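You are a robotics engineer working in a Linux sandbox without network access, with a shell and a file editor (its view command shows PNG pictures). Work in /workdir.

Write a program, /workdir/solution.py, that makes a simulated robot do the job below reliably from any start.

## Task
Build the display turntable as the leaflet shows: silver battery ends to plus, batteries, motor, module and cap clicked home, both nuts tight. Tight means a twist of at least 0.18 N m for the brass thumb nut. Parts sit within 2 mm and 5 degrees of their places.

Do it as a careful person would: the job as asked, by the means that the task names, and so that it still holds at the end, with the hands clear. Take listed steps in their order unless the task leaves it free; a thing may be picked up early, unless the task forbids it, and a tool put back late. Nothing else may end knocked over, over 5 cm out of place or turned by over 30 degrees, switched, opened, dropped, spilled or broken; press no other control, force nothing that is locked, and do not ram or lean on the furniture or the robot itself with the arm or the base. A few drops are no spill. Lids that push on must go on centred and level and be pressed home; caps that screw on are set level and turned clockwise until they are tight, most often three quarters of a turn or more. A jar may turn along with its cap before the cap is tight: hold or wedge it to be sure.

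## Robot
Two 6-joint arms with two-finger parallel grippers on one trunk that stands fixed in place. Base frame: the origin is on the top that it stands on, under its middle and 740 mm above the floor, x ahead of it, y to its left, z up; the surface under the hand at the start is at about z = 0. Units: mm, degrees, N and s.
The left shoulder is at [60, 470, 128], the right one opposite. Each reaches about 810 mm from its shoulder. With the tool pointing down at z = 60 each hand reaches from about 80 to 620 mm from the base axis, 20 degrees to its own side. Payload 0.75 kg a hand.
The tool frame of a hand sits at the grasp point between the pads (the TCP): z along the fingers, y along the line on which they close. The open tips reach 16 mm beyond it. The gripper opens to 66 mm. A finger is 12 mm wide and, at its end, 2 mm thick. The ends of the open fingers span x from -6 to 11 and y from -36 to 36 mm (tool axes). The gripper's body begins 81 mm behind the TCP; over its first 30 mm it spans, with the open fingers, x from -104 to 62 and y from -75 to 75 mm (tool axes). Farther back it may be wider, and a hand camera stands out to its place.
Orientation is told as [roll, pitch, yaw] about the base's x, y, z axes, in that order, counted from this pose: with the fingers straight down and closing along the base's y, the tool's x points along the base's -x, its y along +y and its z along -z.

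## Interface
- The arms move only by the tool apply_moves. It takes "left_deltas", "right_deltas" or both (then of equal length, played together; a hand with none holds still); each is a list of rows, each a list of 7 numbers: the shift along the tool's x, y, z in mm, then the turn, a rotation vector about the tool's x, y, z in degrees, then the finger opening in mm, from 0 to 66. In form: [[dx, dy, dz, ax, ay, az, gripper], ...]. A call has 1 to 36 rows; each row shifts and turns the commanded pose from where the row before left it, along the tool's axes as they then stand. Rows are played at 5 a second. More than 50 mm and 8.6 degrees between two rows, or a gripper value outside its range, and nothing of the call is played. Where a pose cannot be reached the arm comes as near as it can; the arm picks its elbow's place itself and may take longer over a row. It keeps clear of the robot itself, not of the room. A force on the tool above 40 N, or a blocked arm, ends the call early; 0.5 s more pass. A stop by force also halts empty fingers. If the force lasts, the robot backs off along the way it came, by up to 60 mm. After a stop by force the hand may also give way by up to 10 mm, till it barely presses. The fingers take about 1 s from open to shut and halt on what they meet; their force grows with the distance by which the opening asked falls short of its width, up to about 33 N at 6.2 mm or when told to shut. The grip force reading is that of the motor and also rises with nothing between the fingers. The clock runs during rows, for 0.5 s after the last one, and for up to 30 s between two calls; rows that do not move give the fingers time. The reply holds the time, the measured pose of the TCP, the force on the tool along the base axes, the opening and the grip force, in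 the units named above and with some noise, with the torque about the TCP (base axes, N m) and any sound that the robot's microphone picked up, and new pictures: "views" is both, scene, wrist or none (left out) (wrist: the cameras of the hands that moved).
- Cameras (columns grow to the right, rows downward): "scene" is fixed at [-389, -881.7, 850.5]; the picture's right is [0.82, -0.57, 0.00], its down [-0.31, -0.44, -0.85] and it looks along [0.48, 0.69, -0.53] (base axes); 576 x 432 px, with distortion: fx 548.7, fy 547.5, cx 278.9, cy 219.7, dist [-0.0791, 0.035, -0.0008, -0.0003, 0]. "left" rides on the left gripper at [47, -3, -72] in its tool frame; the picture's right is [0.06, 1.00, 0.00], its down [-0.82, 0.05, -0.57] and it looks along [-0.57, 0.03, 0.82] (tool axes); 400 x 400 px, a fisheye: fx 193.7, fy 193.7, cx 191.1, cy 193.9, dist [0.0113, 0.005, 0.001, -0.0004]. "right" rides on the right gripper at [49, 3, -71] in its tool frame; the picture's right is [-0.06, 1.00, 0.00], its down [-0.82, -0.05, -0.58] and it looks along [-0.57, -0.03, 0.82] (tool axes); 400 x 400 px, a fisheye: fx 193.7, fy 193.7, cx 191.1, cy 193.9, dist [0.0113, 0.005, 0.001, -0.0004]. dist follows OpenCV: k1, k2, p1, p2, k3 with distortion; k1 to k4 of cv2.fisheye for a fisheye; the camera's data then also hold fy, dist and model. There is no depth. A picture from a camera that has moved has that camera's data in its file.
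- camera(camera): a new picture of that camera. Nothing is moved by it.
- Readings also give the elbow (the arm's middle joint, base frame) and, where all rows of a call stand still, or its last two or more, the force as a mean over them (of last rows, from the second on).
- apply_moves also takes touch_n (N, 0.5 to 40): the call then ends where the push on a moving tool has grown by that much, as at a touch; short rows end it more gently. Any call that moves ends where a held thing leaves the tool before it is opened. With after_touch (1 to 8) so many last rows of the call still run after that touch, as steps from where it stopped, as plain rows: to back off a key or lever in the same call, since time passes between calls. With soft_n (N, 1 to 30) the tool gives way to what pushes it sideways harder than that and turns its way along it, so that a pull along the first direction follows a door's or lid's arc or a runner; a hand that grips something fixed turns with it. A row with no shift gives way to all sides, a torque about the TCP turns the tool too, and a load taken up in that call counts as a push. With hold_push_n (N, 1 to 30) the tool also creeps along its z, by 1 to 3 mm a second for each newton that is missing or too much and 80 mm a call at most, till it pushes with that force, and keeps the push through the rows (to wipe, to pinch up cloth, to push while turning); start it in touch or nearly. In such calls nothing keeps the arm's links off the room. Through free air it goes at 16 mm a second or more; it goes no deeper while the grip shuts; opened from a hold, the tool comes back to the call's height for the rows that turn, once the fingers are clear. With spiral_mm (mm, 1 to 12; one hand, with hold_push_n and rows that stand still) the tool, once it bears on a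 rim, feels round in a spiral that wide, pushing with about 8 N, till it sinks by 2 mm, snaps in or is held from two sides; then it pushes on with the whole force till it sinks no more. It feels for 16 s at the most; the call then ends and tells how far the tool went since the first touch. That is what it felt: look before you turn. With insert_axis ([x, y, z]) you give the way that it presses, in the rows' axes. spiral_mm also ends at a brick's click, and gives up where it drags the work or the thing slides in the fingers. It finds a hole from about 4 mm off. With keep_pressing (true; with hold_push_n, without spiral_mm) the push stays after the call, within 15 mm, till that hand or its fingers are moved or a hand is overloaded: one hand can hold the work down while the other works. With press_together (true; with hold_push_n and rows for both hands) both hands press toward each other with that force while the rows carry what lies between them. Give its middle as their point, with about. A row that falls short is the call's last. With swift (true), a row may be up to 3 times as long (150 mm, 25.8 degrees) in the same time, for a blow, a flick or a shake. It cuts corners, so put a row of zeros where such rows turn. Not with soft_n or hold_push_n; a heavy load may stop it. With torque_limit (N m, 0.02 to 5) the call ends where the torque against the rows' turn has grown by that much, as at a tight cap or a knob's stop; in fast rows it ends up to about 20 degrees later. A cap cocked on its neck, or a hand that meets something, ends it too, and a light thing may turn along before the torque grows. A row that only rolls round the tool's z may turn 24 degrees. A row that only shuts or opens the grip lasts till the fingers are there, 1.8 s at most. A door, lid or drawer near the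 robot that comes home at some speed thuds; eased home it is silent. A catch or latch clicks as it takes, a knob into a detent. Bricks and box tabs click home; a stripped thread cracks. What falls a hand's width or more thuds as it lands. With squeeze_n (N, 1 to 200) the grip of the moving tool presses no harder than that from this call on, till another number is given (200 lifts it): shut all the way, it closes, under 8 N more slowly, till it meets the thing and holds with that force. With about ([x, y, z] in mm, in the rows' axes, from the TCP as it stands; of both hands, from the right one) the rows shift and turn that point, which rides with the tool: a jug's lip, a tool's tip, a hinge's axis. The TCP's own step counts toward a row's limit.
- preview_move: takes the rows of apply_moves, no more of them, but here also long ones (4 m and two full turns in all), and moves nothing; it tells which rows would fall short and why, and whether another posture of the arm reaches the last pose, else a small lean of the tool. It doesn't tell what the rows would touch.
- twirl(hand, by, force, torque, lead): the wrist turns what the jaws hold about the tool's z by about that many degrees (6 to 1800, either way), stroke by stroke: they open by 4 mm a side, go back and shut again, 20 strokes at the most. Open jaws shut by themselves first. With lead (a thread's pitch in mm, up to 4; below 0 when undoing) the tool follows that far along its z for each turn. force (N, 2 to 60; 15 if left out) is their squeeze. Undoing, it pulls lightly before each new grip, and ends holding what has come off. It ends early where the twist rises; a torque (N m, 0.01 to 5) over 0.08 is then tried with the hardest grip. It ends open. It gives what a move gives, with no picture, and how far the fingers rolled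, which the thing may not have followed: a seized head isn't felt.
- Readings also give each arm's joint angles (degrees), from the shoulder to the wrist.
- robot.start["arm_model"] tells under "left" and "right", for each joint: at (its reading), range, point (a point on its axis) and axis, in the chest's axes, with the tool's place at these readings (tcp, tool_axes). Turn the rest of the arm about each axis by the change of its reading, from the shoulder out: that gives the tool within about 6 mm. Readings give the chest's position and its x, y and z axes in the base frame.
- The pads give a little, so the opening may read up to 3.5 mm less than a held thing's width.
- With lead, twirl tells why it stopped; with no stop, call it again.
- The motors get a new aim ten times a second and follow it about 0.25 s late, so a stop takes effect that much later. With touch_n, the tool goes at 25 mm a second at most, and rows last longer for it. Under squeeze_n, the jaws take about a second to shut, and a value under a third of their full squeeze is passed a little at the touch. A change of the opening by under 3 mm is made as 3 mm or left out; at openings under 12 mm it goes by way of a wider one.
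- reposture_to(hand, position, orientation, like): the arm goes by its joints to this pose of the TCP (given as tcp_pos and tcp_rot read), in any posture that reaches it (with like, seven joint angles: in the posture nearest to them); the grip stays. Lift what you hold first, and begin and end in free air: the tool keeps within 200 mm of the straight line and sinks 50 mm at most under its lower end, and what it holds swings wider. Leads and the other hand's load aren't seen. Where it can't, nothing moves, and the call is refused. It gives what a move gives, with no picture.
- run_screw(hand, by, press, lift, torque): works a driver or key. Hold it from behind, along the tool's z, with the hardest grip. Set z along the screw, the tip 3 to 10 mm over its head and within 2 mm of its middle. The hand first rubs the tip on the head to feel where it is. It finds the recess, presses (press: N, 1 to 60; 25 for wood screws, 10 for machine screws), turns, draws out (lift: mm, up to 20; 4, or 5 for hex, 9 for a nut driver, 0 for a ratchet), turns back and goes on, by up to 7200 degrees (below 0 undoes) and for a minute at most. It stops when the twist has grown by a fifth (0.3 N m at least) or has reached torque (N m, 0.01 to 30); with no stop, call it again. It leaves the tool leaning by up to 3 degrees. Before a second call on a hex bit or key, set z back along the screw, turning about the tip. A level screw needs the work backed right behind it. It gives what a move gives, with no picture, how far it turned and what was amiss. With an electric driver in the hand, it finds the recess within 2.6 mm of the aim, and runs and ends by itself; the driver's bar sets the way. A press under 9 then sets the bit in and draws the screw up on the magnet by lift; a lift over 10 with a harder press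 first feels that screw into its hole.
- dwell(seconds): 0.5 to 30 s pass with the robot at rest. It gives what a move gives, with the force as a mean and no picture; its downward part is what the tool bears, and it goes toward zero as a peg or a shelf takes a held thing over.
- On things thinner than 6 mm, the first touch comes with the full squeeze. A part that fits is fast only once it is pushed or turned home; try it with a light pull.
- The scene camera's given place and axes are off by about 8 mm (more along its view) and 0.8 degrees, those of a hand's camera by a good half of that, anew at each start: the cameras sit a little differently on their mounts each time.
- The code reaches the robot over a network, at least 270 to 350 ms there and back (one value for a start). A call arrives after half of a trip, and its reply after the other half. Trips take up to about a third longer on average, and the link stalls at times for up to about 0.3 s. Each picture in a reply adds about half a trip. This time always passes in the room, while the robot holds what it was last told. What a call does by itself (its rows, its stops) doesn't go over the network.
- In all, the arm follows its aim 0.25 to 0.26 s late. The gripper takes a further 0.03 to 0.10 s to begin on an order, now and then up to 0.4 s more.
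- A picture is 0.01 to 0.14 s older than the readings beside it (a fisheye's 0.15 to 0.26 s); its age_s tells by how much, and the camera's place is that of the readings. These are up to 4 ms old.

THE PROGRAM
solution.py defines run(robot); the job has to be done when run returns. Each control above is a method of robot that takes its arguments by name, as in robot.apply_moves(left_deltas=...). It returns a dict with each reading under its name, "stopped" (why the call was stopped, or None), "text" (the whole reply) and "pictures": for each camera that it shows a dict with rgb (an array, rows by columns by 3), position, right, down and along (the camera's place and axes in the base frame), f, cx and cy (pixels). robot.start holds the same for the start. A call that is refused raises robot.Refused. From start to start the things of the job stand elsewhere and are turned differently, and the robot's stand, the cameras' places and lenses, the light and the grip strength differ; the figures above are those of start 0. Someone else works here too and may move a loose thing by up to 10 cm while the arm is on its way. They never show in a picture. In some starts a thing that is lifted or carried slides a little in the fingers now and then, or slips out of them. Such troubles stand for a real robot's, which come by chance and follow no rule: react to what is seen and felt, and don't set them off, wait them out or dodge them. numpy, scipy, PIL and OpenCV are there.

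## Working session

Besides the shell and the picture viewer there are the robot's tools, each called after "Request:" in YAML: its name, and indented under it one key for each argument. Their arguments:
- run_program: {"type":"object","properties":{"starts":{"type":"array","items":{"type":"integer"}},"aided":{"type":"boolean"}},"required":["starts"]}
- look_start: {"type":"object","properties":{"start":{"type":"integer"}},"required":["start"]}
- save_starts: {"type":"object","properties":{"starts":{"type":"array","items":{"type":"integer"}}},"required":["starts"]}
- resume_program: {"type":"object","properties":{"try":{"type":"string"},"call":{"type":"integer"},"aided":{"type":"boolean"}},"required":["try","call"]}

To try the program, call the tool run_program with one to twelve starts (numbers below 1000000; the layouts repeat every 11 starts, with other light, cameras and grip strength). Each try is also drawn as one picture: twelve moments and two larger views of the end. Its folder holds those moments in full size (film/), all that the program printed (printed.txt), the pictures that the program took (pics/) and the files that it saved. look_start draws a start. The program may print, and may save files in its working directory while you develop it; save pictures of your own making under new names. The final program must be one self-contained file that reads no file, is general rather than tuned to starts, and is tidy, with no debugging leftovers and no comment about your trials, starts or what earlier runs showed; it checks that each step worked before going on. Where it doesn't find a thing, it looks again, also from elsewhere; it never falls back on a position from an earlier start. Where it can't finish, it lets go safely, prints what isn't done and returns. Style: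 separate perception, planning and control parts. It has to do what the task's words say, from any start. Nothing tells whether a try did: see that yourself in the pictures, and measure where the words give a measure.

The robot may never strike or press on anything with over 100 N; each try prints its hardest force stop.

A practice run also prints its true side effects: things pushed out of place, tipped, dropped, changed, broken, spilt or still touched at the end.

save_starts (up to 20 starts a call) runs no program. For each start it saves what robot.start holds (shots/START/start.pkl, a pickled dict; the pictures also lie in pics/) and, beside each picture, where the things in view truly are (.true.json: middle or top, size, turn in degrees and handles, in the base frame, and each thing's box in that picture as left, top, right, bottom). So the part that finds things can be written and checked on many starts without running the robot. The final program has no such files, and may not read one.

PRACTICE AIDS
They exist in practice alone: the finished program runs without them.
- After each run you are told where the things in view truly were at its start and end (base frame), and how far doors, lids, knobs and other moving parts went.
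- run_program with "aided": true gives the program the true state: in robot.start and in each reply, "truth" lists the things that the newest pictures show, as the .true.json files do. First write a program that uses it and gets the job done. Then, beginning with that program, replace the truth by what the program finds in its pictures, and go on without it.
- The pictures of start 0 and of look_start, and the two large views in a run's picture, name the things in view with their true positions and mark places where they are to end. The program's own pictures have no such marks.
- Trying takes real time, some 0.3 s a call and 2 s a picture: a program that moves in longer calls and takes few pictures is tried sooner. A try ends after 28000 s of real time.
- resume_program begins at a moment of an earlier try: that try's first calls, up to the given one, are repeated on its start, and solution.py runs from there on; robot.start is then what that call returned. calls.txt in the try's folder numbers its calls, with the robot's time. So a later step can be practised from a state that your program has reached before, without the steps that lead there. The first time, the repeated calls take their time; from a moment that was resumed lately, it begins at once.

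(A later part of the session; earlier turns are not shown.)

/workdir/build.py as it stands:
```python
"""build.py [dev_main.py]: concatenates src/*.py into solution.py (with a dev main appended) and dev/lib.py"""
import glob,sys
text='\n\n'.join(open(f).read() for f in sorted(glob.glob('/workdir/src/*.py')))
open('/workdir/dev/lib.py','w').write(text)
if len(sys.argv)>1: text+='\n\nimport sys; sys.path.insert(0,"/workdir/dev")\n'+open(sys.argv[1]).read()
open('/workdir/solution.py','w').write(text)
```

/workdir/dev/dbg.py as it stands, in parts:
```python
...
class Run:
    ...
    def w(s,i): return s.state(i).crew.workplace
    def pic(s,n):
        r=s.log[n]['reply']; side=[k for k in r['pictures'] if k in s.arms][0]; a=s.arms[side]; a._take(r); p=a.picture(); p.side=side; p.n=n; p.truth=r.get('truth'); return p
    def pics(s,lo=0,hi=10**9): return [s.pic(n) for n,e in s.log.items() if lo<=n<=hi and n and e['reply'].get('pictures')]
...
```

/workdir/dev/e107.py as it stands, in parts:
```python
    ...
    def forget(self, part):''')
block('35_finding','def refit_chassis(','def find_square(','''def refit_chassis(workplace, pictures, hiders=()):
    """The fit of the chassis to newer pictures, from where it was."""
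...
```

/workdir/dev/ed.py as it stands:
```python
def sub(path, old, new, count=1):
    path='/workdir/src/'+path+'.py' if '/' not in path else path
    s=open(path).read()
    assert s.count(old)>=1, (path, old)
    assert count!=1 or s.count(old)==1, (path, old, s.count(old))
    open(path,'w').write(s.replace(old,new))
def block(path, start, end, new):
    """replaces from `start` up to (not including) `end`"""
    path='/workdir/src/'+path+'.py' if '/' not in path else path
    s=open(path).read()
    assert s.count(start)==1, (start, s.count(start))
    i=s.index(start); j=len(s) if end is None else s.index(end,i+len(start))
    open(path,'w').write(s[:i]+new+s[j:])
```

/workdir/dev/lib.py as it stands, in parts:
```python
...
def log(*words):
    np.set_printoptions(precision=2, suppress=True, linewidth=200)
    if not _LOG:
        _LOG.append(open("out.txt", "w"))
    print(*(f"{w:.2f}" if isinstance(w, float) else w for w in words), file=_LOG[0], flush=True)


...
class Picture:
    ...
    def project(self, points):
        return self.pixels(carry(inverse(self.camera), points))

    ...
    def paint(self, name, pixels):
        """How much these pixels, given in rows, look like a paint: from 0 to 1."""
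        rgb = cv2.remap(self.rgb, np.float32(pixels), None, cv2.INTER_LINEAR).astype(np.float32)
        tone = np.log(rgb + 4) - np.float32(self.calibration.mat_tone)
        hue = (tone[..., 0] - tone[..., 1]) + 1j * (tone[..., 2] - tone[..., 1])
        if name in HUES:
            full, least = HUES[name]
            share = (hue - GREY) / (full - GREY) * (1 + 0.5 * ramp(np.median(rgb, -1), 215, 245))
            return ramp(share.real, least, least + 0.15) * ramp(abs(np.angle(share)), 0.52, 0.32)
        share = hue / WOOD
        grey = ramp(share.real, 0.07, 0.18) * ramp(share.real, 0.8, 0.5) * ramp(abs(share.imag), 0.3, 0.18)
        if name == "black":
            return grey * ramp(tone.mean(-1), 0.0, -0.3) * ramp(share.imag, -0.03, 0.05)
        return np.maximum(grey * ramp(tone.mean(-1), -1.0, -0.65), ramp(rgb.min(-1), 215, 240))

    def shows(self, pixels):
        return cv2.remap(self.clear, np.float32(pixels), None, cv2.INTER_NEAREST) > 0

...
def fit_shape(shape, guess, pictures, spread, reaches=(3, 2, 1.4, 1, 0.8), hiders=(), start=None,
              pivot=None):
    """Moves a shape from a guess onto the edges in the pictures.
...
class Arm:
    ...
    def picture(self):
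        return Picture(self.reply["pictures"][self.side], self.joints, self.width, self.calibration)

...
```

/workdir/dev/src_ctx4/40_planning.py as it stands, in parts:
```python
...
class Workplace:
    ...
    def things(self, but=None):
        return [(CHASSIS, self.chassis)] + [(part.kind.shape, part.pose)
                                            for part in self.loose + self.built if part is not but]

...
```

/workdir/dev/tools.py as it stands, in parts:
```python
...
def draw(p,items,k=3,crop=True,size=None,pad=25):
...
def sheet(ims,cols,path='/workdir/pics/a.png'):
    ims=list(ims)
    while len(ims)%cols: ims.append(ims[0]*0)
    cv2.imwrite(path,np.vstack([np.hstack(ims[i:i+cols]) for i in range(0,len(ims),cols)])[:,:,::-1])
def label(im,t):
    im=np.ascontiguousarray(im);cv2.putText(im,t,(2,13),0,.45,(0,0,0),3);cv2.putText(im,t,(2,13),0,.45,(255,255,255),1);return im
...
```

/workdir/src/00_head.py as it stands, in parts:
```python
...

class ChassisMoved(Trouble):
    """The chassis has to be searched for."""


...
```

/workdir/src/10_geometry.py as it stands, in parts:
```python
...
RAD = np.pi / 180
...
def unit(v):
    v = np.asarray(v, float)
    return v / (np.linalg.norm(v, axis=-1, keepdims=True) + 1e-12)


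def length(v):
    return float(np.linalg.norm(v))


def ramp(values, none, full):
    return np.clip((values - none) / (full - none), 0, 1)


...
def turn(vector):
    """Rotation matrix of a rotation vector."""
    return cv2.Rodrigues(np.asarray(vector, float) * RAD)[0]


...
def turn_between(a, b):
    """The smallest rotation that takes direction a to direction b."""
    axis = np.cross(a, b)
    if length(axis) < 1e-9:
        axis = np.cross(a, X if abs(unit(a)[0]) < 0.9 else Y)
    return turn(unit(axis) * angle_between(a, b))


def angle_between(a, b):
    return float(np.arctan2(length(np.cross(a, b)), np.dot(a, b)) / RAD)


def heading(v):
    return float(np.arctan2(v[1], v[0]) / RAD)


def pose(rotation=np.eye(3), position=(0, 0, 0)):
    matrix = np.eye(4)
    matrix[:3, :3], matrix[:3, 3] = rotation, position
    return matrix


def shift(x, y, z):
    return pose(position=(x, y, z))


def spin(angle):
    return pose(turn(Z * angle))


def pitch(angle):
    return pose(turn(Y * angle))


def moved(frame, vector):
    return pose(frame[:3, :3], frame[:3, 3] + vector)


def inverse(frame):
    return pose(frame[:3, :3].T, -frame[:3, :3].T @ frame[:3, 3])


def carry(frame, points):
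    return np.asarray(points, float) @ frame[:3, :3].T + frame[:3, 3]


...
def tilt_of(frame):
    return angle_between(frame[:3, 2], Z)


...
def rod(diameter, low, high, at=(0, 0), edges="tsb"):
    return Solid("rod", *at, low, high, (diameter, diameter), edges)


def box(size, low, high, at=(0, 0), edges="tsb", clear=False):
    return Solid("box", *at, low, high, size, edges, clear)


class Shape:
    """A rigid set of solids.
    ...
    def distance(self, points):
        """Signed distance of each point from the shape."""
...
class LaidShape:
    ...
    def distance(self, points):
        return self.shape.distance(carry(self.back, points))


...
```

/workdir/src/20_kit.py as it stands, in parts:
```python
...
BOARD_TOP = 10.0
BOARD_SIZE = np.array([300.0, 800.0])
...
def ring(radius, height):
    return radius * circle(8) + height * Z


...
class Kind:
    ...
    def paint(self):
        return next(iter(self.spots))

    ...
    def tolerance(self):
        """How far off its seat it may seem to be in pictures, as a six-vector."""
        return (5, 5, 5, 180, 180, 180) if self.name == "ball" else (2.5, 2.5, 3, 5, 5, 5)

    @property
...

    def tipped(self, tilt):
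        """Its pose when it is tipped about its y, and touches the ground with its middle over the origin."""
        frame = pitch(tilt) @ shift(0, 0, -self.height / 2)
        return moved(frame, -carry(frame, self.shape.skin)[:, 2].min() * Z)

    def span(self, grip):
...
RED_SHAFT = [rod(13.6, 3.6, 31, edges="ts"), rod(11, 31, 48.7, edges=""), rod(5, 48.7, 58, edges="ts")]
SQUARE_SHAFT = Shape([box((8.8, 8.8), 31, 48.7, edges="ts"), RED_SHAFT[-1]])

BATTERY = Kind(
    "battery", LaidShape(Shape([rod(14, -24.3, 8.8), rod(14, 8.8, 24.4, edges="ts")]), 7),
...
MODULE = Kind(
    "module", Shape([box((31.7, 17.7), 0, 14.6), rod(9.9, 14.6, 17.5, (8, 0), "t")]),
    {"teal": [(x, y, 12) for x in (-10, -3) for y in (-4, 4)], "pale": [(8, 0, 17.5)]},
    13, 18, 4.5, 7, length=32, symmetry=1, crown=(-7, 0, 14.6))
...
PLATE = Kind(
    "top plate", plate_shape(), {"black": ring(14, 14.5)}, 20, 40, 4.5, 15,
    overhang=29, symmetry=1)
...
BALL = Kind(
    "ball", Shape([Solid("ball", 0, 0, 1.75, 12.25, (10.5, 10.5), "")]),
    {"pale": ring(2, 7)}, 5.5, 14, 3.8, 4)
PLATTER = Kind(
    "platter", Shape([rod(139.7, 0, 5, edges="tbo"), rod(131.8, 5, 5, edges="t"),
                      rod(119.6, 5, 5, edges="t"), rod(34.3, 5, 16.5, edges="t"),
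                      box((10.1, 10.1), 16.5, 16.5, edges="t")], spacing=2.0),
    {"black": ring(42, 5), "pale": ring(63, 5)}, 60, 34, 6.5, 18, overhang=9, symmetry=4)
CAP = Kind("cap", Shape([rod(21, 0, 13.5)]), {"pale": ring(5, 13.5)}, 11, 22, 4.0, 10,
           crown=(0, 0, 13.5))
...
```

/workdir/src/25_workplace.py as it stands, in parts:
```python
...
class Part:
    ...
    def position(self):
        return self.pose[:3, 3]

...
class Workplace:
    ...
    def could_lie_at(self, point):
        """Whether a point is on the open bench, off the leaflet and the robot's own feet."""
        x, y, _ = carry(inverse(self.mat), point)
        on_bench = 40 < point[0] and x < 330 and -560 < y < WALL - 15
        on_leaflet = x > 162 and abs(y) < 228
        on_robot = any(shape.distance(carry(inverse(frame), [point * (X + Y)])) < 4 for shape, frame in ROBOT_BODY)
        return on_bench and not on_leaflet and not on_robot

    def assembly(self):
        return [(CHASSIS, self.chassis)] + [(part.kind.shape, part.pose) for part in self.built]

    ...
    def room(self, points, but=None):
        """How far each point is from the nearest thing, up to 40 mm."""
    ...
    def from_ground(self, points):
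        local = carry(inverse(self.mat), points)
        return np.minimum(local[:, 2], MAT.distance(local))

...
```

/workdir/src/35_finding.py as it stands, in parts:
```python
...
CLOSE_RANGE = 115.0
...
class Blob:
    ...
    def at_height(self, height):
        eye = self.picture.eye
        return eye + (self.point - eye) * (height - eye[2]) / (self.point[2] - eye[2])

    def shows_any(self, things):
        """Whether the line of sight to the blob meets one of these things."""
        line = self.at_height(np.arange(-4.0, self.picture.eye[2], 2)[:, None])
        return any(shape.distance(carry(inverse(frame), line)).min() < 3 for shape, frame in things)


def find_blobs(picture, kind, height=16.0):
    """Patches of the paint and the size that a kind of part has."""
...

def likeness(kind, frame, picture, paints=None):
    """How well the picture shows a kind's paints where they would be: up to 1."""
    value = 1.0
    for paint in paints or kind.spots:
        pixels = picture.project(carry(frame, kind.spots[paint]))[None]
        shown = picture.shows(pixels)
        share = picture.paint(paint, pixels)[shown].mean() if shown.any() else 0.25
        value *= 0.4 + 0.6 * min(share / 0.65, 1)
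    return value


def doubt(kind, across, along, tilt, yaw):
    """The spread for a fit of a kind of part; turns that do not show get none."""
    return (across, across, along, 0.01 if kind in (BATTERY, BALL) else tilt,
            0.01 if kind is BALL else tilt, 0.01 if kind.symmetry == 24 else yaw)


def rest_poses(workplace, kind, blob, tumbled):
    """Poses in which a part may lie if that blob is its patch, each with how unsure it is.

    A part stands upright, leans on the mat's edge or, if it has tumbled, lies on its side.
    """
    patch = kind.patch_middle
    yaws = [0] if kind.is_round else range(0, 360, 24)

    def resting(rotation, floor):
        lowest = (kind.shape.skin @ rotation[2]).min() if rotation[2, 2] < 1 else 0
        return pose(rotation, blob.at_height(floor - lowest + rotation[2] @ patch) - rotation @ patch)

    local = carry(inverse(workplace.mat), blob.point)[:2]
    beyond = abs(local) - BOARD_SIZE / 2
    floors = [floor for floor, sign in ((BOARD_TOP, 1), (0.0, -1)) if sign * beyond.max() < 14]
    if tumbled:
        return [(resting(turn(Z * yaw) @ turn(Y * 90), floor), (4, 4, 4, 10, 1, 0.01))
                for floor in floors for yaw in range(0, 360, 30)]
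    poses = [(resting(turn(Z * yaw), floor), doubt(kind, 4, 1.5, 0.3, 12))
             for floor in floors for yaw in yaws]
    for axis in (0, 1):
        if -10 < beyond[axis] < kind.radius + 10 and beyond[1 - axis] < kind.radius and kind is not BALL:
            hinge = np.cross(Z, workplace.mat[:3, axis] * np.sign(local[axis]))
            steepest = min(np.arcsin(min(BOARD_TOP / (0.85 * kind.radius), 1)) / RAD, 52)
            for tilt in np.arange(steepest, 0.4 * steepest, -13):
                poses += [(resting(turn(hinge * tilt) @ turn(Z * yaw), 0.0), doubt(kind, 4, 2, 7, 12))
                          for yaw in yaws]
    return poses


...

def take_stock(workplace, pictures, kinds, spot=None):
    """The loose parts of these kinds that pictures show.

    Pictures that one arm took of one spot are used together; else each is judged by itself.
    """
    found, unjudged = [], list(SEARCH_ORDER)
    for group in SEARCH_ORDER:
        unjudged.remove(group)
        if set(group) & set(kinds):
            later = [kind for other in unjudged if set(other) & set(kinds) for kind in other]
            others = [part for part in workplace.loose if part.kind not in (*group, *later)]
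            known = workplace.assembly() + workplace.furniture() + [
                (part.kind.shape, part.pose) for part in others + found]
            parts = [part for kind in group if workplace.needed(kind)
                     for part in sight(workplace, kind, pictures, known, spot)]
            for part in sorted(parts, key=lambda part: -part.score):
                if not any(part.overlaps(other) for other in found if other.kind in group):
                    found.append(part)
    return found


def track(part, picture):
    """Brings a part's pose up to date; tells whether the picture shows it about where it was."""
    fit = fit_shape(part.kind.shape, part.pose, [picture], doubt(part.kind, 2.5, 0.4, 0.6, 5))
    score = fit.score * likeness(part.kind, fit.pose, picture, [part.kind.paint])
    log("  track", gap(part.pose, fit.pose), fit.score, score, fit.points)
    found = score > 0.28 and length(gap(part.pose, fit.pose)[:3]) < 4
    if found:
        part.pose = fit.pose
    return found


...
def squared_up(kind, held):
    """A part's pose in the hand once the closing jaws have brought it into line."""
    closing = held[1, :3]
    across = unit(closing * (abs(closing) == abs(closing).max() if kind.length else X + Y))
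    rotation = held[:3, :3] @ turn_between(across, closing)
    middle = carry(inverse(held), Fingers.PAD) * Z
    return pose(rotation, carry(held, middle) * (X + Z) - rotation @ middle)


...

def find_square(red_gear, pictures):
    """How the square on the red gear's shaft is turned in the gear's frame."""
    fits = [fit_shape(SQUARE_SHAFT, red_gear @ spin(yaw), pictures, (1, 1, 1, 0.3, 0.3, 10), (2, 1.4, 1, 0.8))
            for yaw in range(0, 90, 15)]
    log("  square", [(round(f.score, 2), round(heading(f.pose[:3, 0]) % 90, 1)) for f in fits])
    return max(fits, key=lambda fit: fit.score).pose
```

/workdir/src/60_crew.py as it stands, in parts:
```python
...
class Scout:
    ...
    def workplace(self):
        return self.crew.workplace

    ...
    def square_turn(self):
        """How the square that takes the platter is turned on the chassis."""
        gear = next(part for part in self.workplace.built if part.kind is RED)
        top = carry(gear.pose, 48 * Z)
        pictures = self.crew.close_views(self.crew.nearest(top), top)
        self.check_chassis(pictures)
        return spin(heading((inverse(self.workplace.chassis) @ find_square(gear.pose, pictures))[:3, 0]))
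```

```bash
cd /workdir/dev; cat > t95.py <<'EOF'
from dbg import *
R=Run('036_start28',0,680); ps=[p for p in R.pics(1,680) if p.side=='right']
print({s:np.exp(a.calibration.mat_tone) for s,a in R.arms.items()})
W=np.array([227,-428,14.]);Bl=np.array([235,-305,14.])
sel=[p for p in ps if p.shows(p.project(carry(shift(*W),ring(16,0)))[None]).all() and length(p.eye-W)<330][-8:]
for p in sel:
    out=[]
    for c in (W,Bl):
        px=np.float32(p.project(carry(shift(*c),ring(16,0)))[None]); rgb=cv2.remap(p.rgb,px,None,1).astype(float)[0].mean(0)
        tone=np.log(rgb+4)-p.calibration.mat_tone; out.append((rgb.round(),np.round([tone[0]-tone[1],tone[2]-tone[1],tone.mean()],2),round(float(p.paint('blue',px).mean()),2),round(float(p.paint('pale',px).mean()),2)))
    print(p.n,*out[0],'|',*out[1])
sheet([label(p.rgb.copy(),str(p.n)) for p in sel],4)
EOF
python3 t95.py
```

```text
{'left': array([171.35, 175.97, 169.43]), 'right': array([178.61, 175.08, 163.75])}
572 [255. 255. 247.] [-0.02  0.04  0.4 ] 0.57 1.0 | [129. 151. 208.] [-0.17  0.38 -0.05] 1.0 0.0
596 [255. 255. 244.] [-0.02  0.03  0.39] 0.42 0.98 | [ 86. 118. 183.] [-0.33  0.5  -0.31] 1.0 0.0
601 [255. 255. 255.] [-0.02  0.07  0.41] 0.94 1.0 | [59. 60. 72.] [-0.03  0.24 -0.94] 0.44 0.0
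603 [255. 246. 218.] [ 0.02 -0.05  0.34] 0.02 0.86 | [ 54.  66. 100.] [-0.22  0.45 -0.83] 0.75 0.0
623 [255. 254. 238.] [-0.02  0.    0.38] 0.16 0.87 | [70. 69. 79.] [-0.    0.2  -0.81] 0.38 0.0
628 [255. 250. 230.] [-0.   -0.01  0.37] 0.28 0.94 | [65. 65. 79.] [-0.02  0.24 -0.85] 0.46 0.0
633 [255. 245. 228.] [ 0.02 -0.    0.36] 0.0 0.52 | [ 59.  76. 116.] [-0.25  0.48 -0.71] 1.0 0.0
637 [251. 240. 216.] [ 0.02 -0.04  0.33] 0.01 0.76 | [59. 65. 86.] [-0.11  0.34 -0.86] 0.62 0.0
```

View /workdir/pics/a.png

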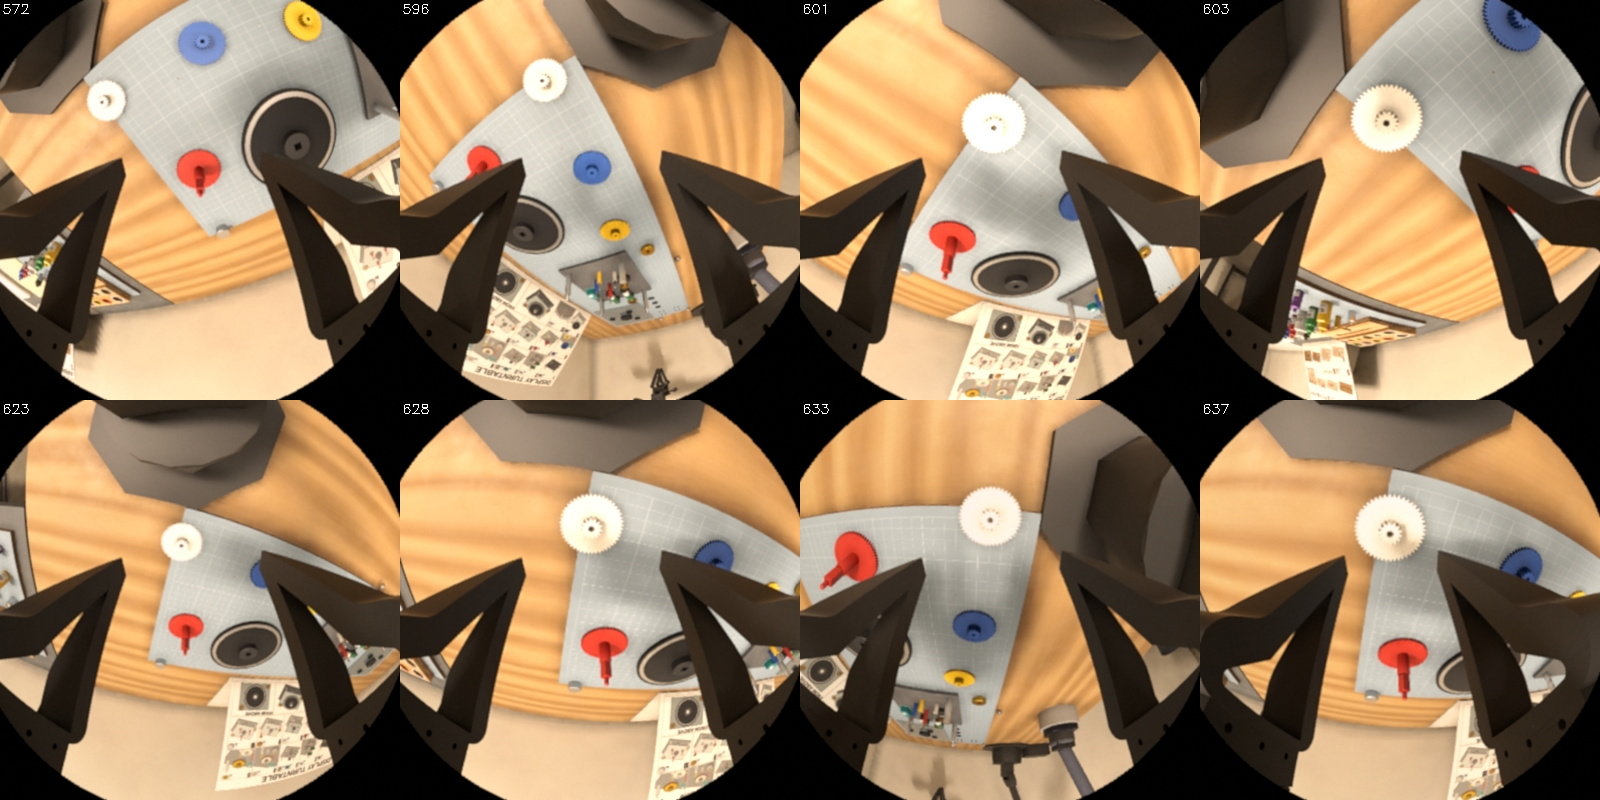

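```bash
cd /workdir; rm -rf src_v9; cp -r src src_v9; cat dev/ed.py; cd dev; cat > e108.py <<'EOF'
from ed import *
# --- clipped white has no hue
sub('30_perception','''            return ramp(share.real, least, least + 0.15) * ramp(abs(np.angle(share)), 0.52, 0.32)
''','''            unclipped = ramp(rgb.min(-1), 228, 205)
            return ramp(share.real, least, least + 0.15) * ramp(abs(np.angle(share)), 0.52, 0.32) * unclipped
''')
# --- kit
sub('20_kit','''        return (5, 5, 5, 180, 180, 180) if self.name == "ball" else (2.5, 2.5, 3, 5, 5, 5)
''','''        return {"ball": (5, 5, 5, 180, 180, 180), "nut": (3.5, 3.5, 10, 14, 14, 14)}.get(
            self.name, (2.5, 2.5, 3, 5, 5, 5))
''')
sub('20_kit','''    def tipped(self, tilt):
        """Its pose when it is tipped about its y, and touches the ground with its middle over the origin."""
        frame = pitch(tilt) @ shift(0, 0, -self.height / 2)
        return moved(frame, -carry(frame, self.shape.skin)[:, 2].min() * Z)
''','''    def tipped(self, tilt, yaw):
        """Its pose on the ground with its middle over the origin, its side at that yaw tipped toward x."""
        frame = pitch(tilt) @ spin(-yaw) @ shift(0, 0, -self.height / 2)
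        return moved(frame, -carry(frame, self.shape.skin)[:, 2].min() * Z)

    def face(self, closing):
        """The normal of the faces on which jaws bear that close along about that direction of its frame."""
        return unit(closing * (abs(closing) == abs(closing).max() if self.length else X + Y))
''')
sub('20_kit','''RED_SHAFT[-1]])
''','''RED_SHAFT[-1]])
SQUARE_HOLE = Shape([rod(34.3, 5, 16.5, edges=""), box((10.1, 10.1), 16.5, 16.5, edges="t")], spacing=0.6)
''')
sub('20_kit','''rod(34.3, 5, 16.5, edges="t"),
                      box((10.1, 10.1), 16.5, 16.5, edges="t")], spacing=2.0),''','''rod(34.3, 5, 16.5, edges="t"),
                      SQUARE_HOLE.solids[1]], spacing=2.0),''')
sub('00_head','''class ChassisMoved(Trouble):
    """The chassis has to be searched for."""
''','''class Misfit(Trouble):
    """A part and its seat do not meet; the chassis may not be where it was."""
''')
# --- finding
block('35_finding','def likeness(','def doubt(','''def likeness(kind, frame, picture, paints=None):
    """How well the picture shows a kind's paints where they would be: up to 1."""
    value, from_below = 1.0, carry(inverse(frame), picture.eye)[2] < kind.height
    for paint in paints or kind.spots:
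        pixels = picture.project(carry(frame, kind.spots[paint]))[None]
        shown = picture.shows(pixels)
        share = picture.paint(paint, pixels)[shown].mean() if shown.any() else 0.25
        value *= max(0.4 + 0.6 * min(share / 0.65, 1), 0.8 * from_below)
    return value


''')
block('35_finding','def rest_poses(','def take_stock(','''def rest_poses(workplace, kind, blob):
    """Poses in which a part may stand if that blob is its patch, each with how unsure it is.

    A part stands upright, or leans on the mat's edge.
    """
    patch = kind.patch_middle
    yaws = [0] if kind.is_round else range(0, 360, 24)

    def resting(rotation, floor):
        lowest = (kind.shape.skin @ rotation[2]).min() if rotation[2, 2] < 1 else 0
        return pose(rotation, blob.at_height(floor - lowest + rotation[2] @ patch) - rotation @ patch)

    local = carry(inverse(workplace.mat), blob.point)[:2]
    beyond = abs(local) - BOARD_SIZE / 2
    floors = [floor for floor, sign in ((BOARD_TOP, 1), (0.0, -1)) if sign * beyond.max() < 14]
    poses = [(resting(turn(Z * yaw), floor), doubt(kind, 4, 1.5, 0.3, 12))
             for floor in floors for yaw in yaws]
    for axis in (0, 1):
        if -10 < beyond[axis] < kind.radius + 10 and beyond[1 - axis] < kind.radius and kind is not BALL:
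            hinge = np.cross(Z, workplace.mat[:3, axis] * np.sign(local[axis]))
            steepest = min(np.arcsin(min(BOARD_TOP / (0.85 * kind.radius), 1)) / RAD, 52)
            for tilt in np.arange(steepest, 0.4 * steepest, -13):
                poses += [(resting(turn(hinge * tilt) @ turn(Z * yaw), 0.0), doubt(kind, 4, 2, 7, 12))
                          for yaw in yaws]
    return poses


def search_reaches(kind, point, picture):
    """How far in pixels each round of a fit looks for the edges of a part that is about at that point."""
    pixel = length(point - picture.eye) / picture.focal[0]
    return np.clip(np.array([4, 3, 2, 1.4, 1, 0.8]) * np.clip(kind.patch / 12 / pixel, 0.4, 1.6), 0.8, 7)


def footing(workplace, kind, frame, is_level):
    """How well the ground would bear a part at that pose: up to 1."""
    touch = ramp(abs(workplace.from_ground(carry(frame, kind.shape.skin)).min()), 9, 3.5)
    return touch * (0.6 + 0.4 * ramp(abs(workplace.from_ground(frame[None, :3, 3])[0]), 6, 3) if is_level else 0.93)


def recognise(workplace, kind, blob, pictures):
    """The part of that kind whose pose best explains a blob."""
    poses = rest_poses(workplace, kind, blob)
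    looks = [likeness(kind, guess, blob.picture) for guess, _ in poses]
    parts = []
    for (guess, spread), look in zip(poses, looks):
        if look > max(looks) - 0.25 or kind.is_round:
            fit = fit_shape(kind.shape, guess, pictures, spread, search_reaches(kind, blob.point, blob.picture))
            score = fit.score * max(likeness(kind, fit.pose, picture) for picture in pictures)
            score *= ramp(blob.strength, -0.1, 0.55) * footing(workplace, kind, fit.pose, tilt_of(guess) < 1)
            parts.append(Part(kind, fit.pose, score))
    return max(parts, key=lambda part: part.score)


def sight(workplace, kind, pictures, known, spot):
    """Parts of one kind that pictures seem to show, apart from the known things."""
    blobs = [blob for picture in pictures for blob in find_blobs(picture, kind)
             if workplace.could_lie_at(blob.point)
             and (spot is None or length((blob.point - spot)[:2]) < CLOSE_RANGE)]
    blobs.sort(key=lambda blob: -blob.strength / length(blob.point - blob.picture.eye))
    tried, parts = [], []
    for blob in blobs:
        again = sum(length(blob.point - point) < kind.patch + 6 for point in tried)
        if again < 2 and len(tried) < (20 if kind is BALL else 10) and not blob.shows_any(known):
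            tried.append(blob.point)
            parts.append(recognise(workplace, kind, blob, [blob.picture] if spot is None else pictures))
    return [part for part in parts if part.score > 0.35]


''')
sub('35_finding','''def track(part, picture):
''','''def unexplained_patches(workplace, kind, pictures):
    """Points clear of known things at which two pictures show a kind's paint, with those pictures.

    The plainest come first.
    """
    blobs = [blob for picture in pictures for height in (16.0, 60.0) if picture.eye[2] > height + 60
             for blob in find_blobs(picture, kind, height)]
    lines = [blob.at_height(np.arange(0.0, 125)[:, None]) for blob in blobs]
    patches = []
    for (a, line), (b, other) in itertools.combinations(zip(blobs, lines), 2):
        apart = np.linalg.norm(line - other, axis=1)
        point = (line + other)[apart.argmin()] / 2
        if (apart.min() < 3 + 0.3 * kind.patch and workplace.could_lie_at(point)
                and angle_between(point - a.picture.eye, point - b.picture.eye) > 12
                and workplace.room(point[None])[0] > 0):
            farthest = max(length(point - blob.picture.eye) for blob in (a, b))
            patches.append((a.strength * b.strength / farthest, point, [a.picture, b.picture]))
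    chosen = []
    for _, point, views in sorted(patches, key=lambda patch: -patch[0]):
        if all(length(point - other) > kind.patch + 6 for other, _ in chosen):
            chosen.append((point, views))
    return chosen


def attitudes(kind):
    """Rotations in which a fallen part may lie, evenly spread. Only small parts turn over."""
    step = np.clip(400 / kind.radius, 9, 22.5)
    for tilt in np.arange(0, 1 if kind is BALL else 181 if kind.radius < 20 else 37, step):
        for way in np.linspace(0, 360, max(round(360 / step * np.sin(tilt * RAD)), 1), endpoint=False):
            for yaw in [0] if kind.is_round else range(0, 360, 24):
                yield turn(Z * way) @ turn(Y * tilt) @ turn(Z * yaw)


def find_stray(workplace, kind, pictures, spot=None):
    """A part that has fallen over or onto something, or None. This search is slow."""
    patches = [(point, views) for point, views in unexplained_patches(workplace, kind, pictures)
               if spot is None or length((point - spot)[:2]) < CLOSE_RANGE]
    parts, spread = [], doubt(kind, 5, 5, 9, 12)
    for point, views in patches[:3]:
        reaches = search_reaches(kind, point, views[0])

        def judged(guess, reaches):
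            fit = fit_shape(kind.shape, guess, views, spread, reaches, workplace.assembly())
            sunk = np.mean(workplace.distance(carry(fit.pose, kind.shape.skin)) < -2.5)
            looks = np.mean([likeness(kind, fit.pose, view) for view in views])
            return Part(kind, fit.pose, fit.score * looks * ramp(sunk, 0.3, 0.05) * ramp(fit.points, 20, 50))

        middles = [(rotation, kind.patch_middle if rotation[2, 2] > 0.5 else kind.height / 2 * Z)
                   for rotation in attitudes(kind)]
        rough = [judged(pose(rotation, point - rotation @ middle), reaches[:3:2]) for rotation, middle in middles]
        parts += [judged(part.pose, reaches) for part in sorted(rough, key=lambda part: -part.score)[:12]]
    log("  strays", [(p.position.round().tolist(), round(tilt_of(p.pose)), round(p.score, 2)) for p in sorted(parts, key=lambda part: -part.score)[:3]])
    return max((part for part in parts if part.score > 0.4), key=lambda part: part.score, default=None)


def track(part, picture):
''')
sub('35_finding','''    score = fit.score * likeness(part.kind, fit.pose, picture, [part.kind.paint])
''','''    score = fit.score * (0.8 if part.has_tumbled else likeness(part.kind, fit.pose, picture, [part.kind.paint]))
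''')
sub('35_finding','''    across = unit(closing * (abs(closing) == abs(closing).max() if kind.length else X + Y))
    rotation = held[:3, :3] @ turn_between(across, closing)
''','''    rotation = held[:3, :3] @ turn_between(kind.face(closing), closing)
''')
block('35_finding','def find_square(',None,'''def square_turn(square, frame, pictures):
    """How a square is turned on a round part that is at that pose."""
    fits = [fit_shape(square, frame @ spin(yaw), pictures, (1, 1, 1, 0.3, 0.3, 10), (2, 1.4, 1, 0.8))
            for yaw in range(0, 90, 15)]
    log("  square", [(round(f.score, 2), round(heading(f.pose[:3, 0]) % 90, 1)) for f in fits])
    return spin(heading((inverse(frame) @ max(fits, key=lambda fit: fit.score).pose)[:3, 0]))
''')
EOF
python3 e108.py && cd .. && python3 build.py dev/m_full.py && tail -8 src/35_finding.py
```

```text
def sub(path, old, new, count=1):
    path='/workdir/src/'+path+'.py' if '/' not in path else path
    s=open(path).read()
    assert s.count(old)>=1, (path, old)
    assert count!=1 or s.count(old)==1, (path, old, s.count(old))
    open(path,'w').write(s.replace(old,new))
def block(path, start, end, new):
    """replaces from `start` up to (not including) `end`"""
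    path='/workdir/src/'+path+'.py' if '/' not in path else path
    s=open(path).read()
    assert s.count(start)==1, (start, s.count(start))
    i=s.index(start); j=len(s) if end is None else s.index(end,i+len(start))
    open(path,'w').write(s[:i]+new+s[j:])


def square_turn(square, frame, pictures):
    """How a square is turned on a round part that is at that pose."""
    fits = [fit_shape(square, frame @ spin(yaw), pictures, (1, 1, 1, 0.3, 0.3, 10), (2, 1.4, 1, 0.8))
            for yaw in range(0, 90, 15)]
    log("  square", [(round(f.score, 2), round(heading(f.pose[:3, 0]) % 90, 1)) for f in fits])
    return spin(heading((inverse(frame) @ max(fits, key=lambda fit: fit.score).pose)[:3, 0]))
```

```bash
cd /workdir/dev; cat > t96.py <<'EOF'
from dbg import *
import sys
lib.log=lambda *a: print(*a) if a[0]=='  strays' else None
ims=[]
def case(run,step,kind,ns,word):
    R=Run(run,min(ns),max(ns)); w=R.w(step); ps=[R.pic(n) for n in ns]
    w.loose=[p for p in w.loose if p.kind is not kind]
    T=[t for t in ps[0].truth+ps[-1].truth if word in t['name']][0]; spot=np.array(T['centre'],float)
    t=time.time(); reg=[p for p in take_stock(w,ps,[kind],spot) if p.kind is kind]; t1=time.time()
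    s=find_stray(w,kind,ps,spot)
    print(run,kind.name,'truth',T['centre'],T['tilt'],T['yaw'],'| regular',[(p.position.round(),round(tilt_of(p.pose)),round(p.score,2)) for p in reg],f'{t1-t:.0f}s {time.time()-t1:.0f}s')
    if s:
        for p in ps[:2]: ims.append(draw(p,[(kind.shape,s.pose)],5,size=260,pad=10))
def after(run,n,k,count=2): return [p.n for p in Run(run,n,n+160).pics(n+1,n+160)[k:k+count]]
case('036_start25',8,PLATE,[949,950],'top plate')
case('036_start25',8,PLATE,[951,952,953],'top plate')
case('036_start26',2,MODULE,[193,195],'module')
case('036_start26',2,MODULE,[146,148],'module')
case('036_start22',15,CAP,after('036_start22',1674,0),'cap')
case('036_start22',15,CAP,after('036_start22',1712,0),'cap')
case('036_start27',14,PLATTER,[1263,1264],'platter')
case('036_start31',11,BALL,[781,782],'ball')
sheet(ims,6)
EOF
python3 t96.py
```

```text
  strays []
036_start25 top plate truth [430.0, 259.0, 25.0] 5 -163.0 | regular [] 2s 0s
  strays [([432.0, 257.0, 19.0], 5, np.float64(0.65)), ([432.0, 257.0, 19.0], 5, np.float64(0.65)), ([432.0, 257.0, 19.0], 5, np.float64(0.65))]
036_start25 top plate truth [430.0, 259.0, 25.0] 5 -163.0 | regular [] 3s 36s
  strays [([214.0, 507.0, 14.0], 167, np.float64(0.58)), ([215.0, 507.0, 14.0], 167, np.float64(0.58)), ([214.0, 507.0, 14.0], 167, np.float64(0.58))]
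036_start26 module truth [210.0, 499.0, 8.0] 171 -97.0 | regular [] 0s 15s
  strays [([217.0, 468.0, 7.0], 30, np.float64(0.67)), ([217.0, 468.0, 7.0], 30, np.float64(0.67)), ([217.0, 468.0, 7.0], 30, np.float64(0.66))]
036_start26 module truth [212.0, 467.0, 16.0] 29 79.0 | regular [(array([217., 468.,   7.]), 31, np.float64(0.63))] 0s 13s
  strays [([464.0, -142.0, 11.0], 92, np.float64(0.56)), ([464.0, -142.0, 11.0], 91, np.float64(0.55)), ([463.0, -142.0, 11.0], 98, np.float64(0.55))]
036_start22 cap truth [476.0, -141.0, 11.0] 90 87.0 | regular [(array([ 467., -141.,    4.]), 33, np.float64(0.43))] 0s 1s
  strays [([190.0, -22.0, 22.0], 93, np.float64(0.52)), ([190.0, -22.0, 22.0], 92, np.float64(0.52)), ([188.0, -6.0, 16.0], 45, np.float64(0.43))]
036_start22 cap truth [193.0, -14.0, 21.0] 85 16.0 | regular [] 0s 1s
  strays []
036_start27 platter truth [505.0, -367.0, 19.0] 0 18.0 | regular [(array([ 493., -378.,   10.]), 0, np.float64(0.81))] 0s 0s
  strays []
036_start31 ball truth [335.0, 241.0, 17.0] 1 148.0 | regular [] 0s 0s
```

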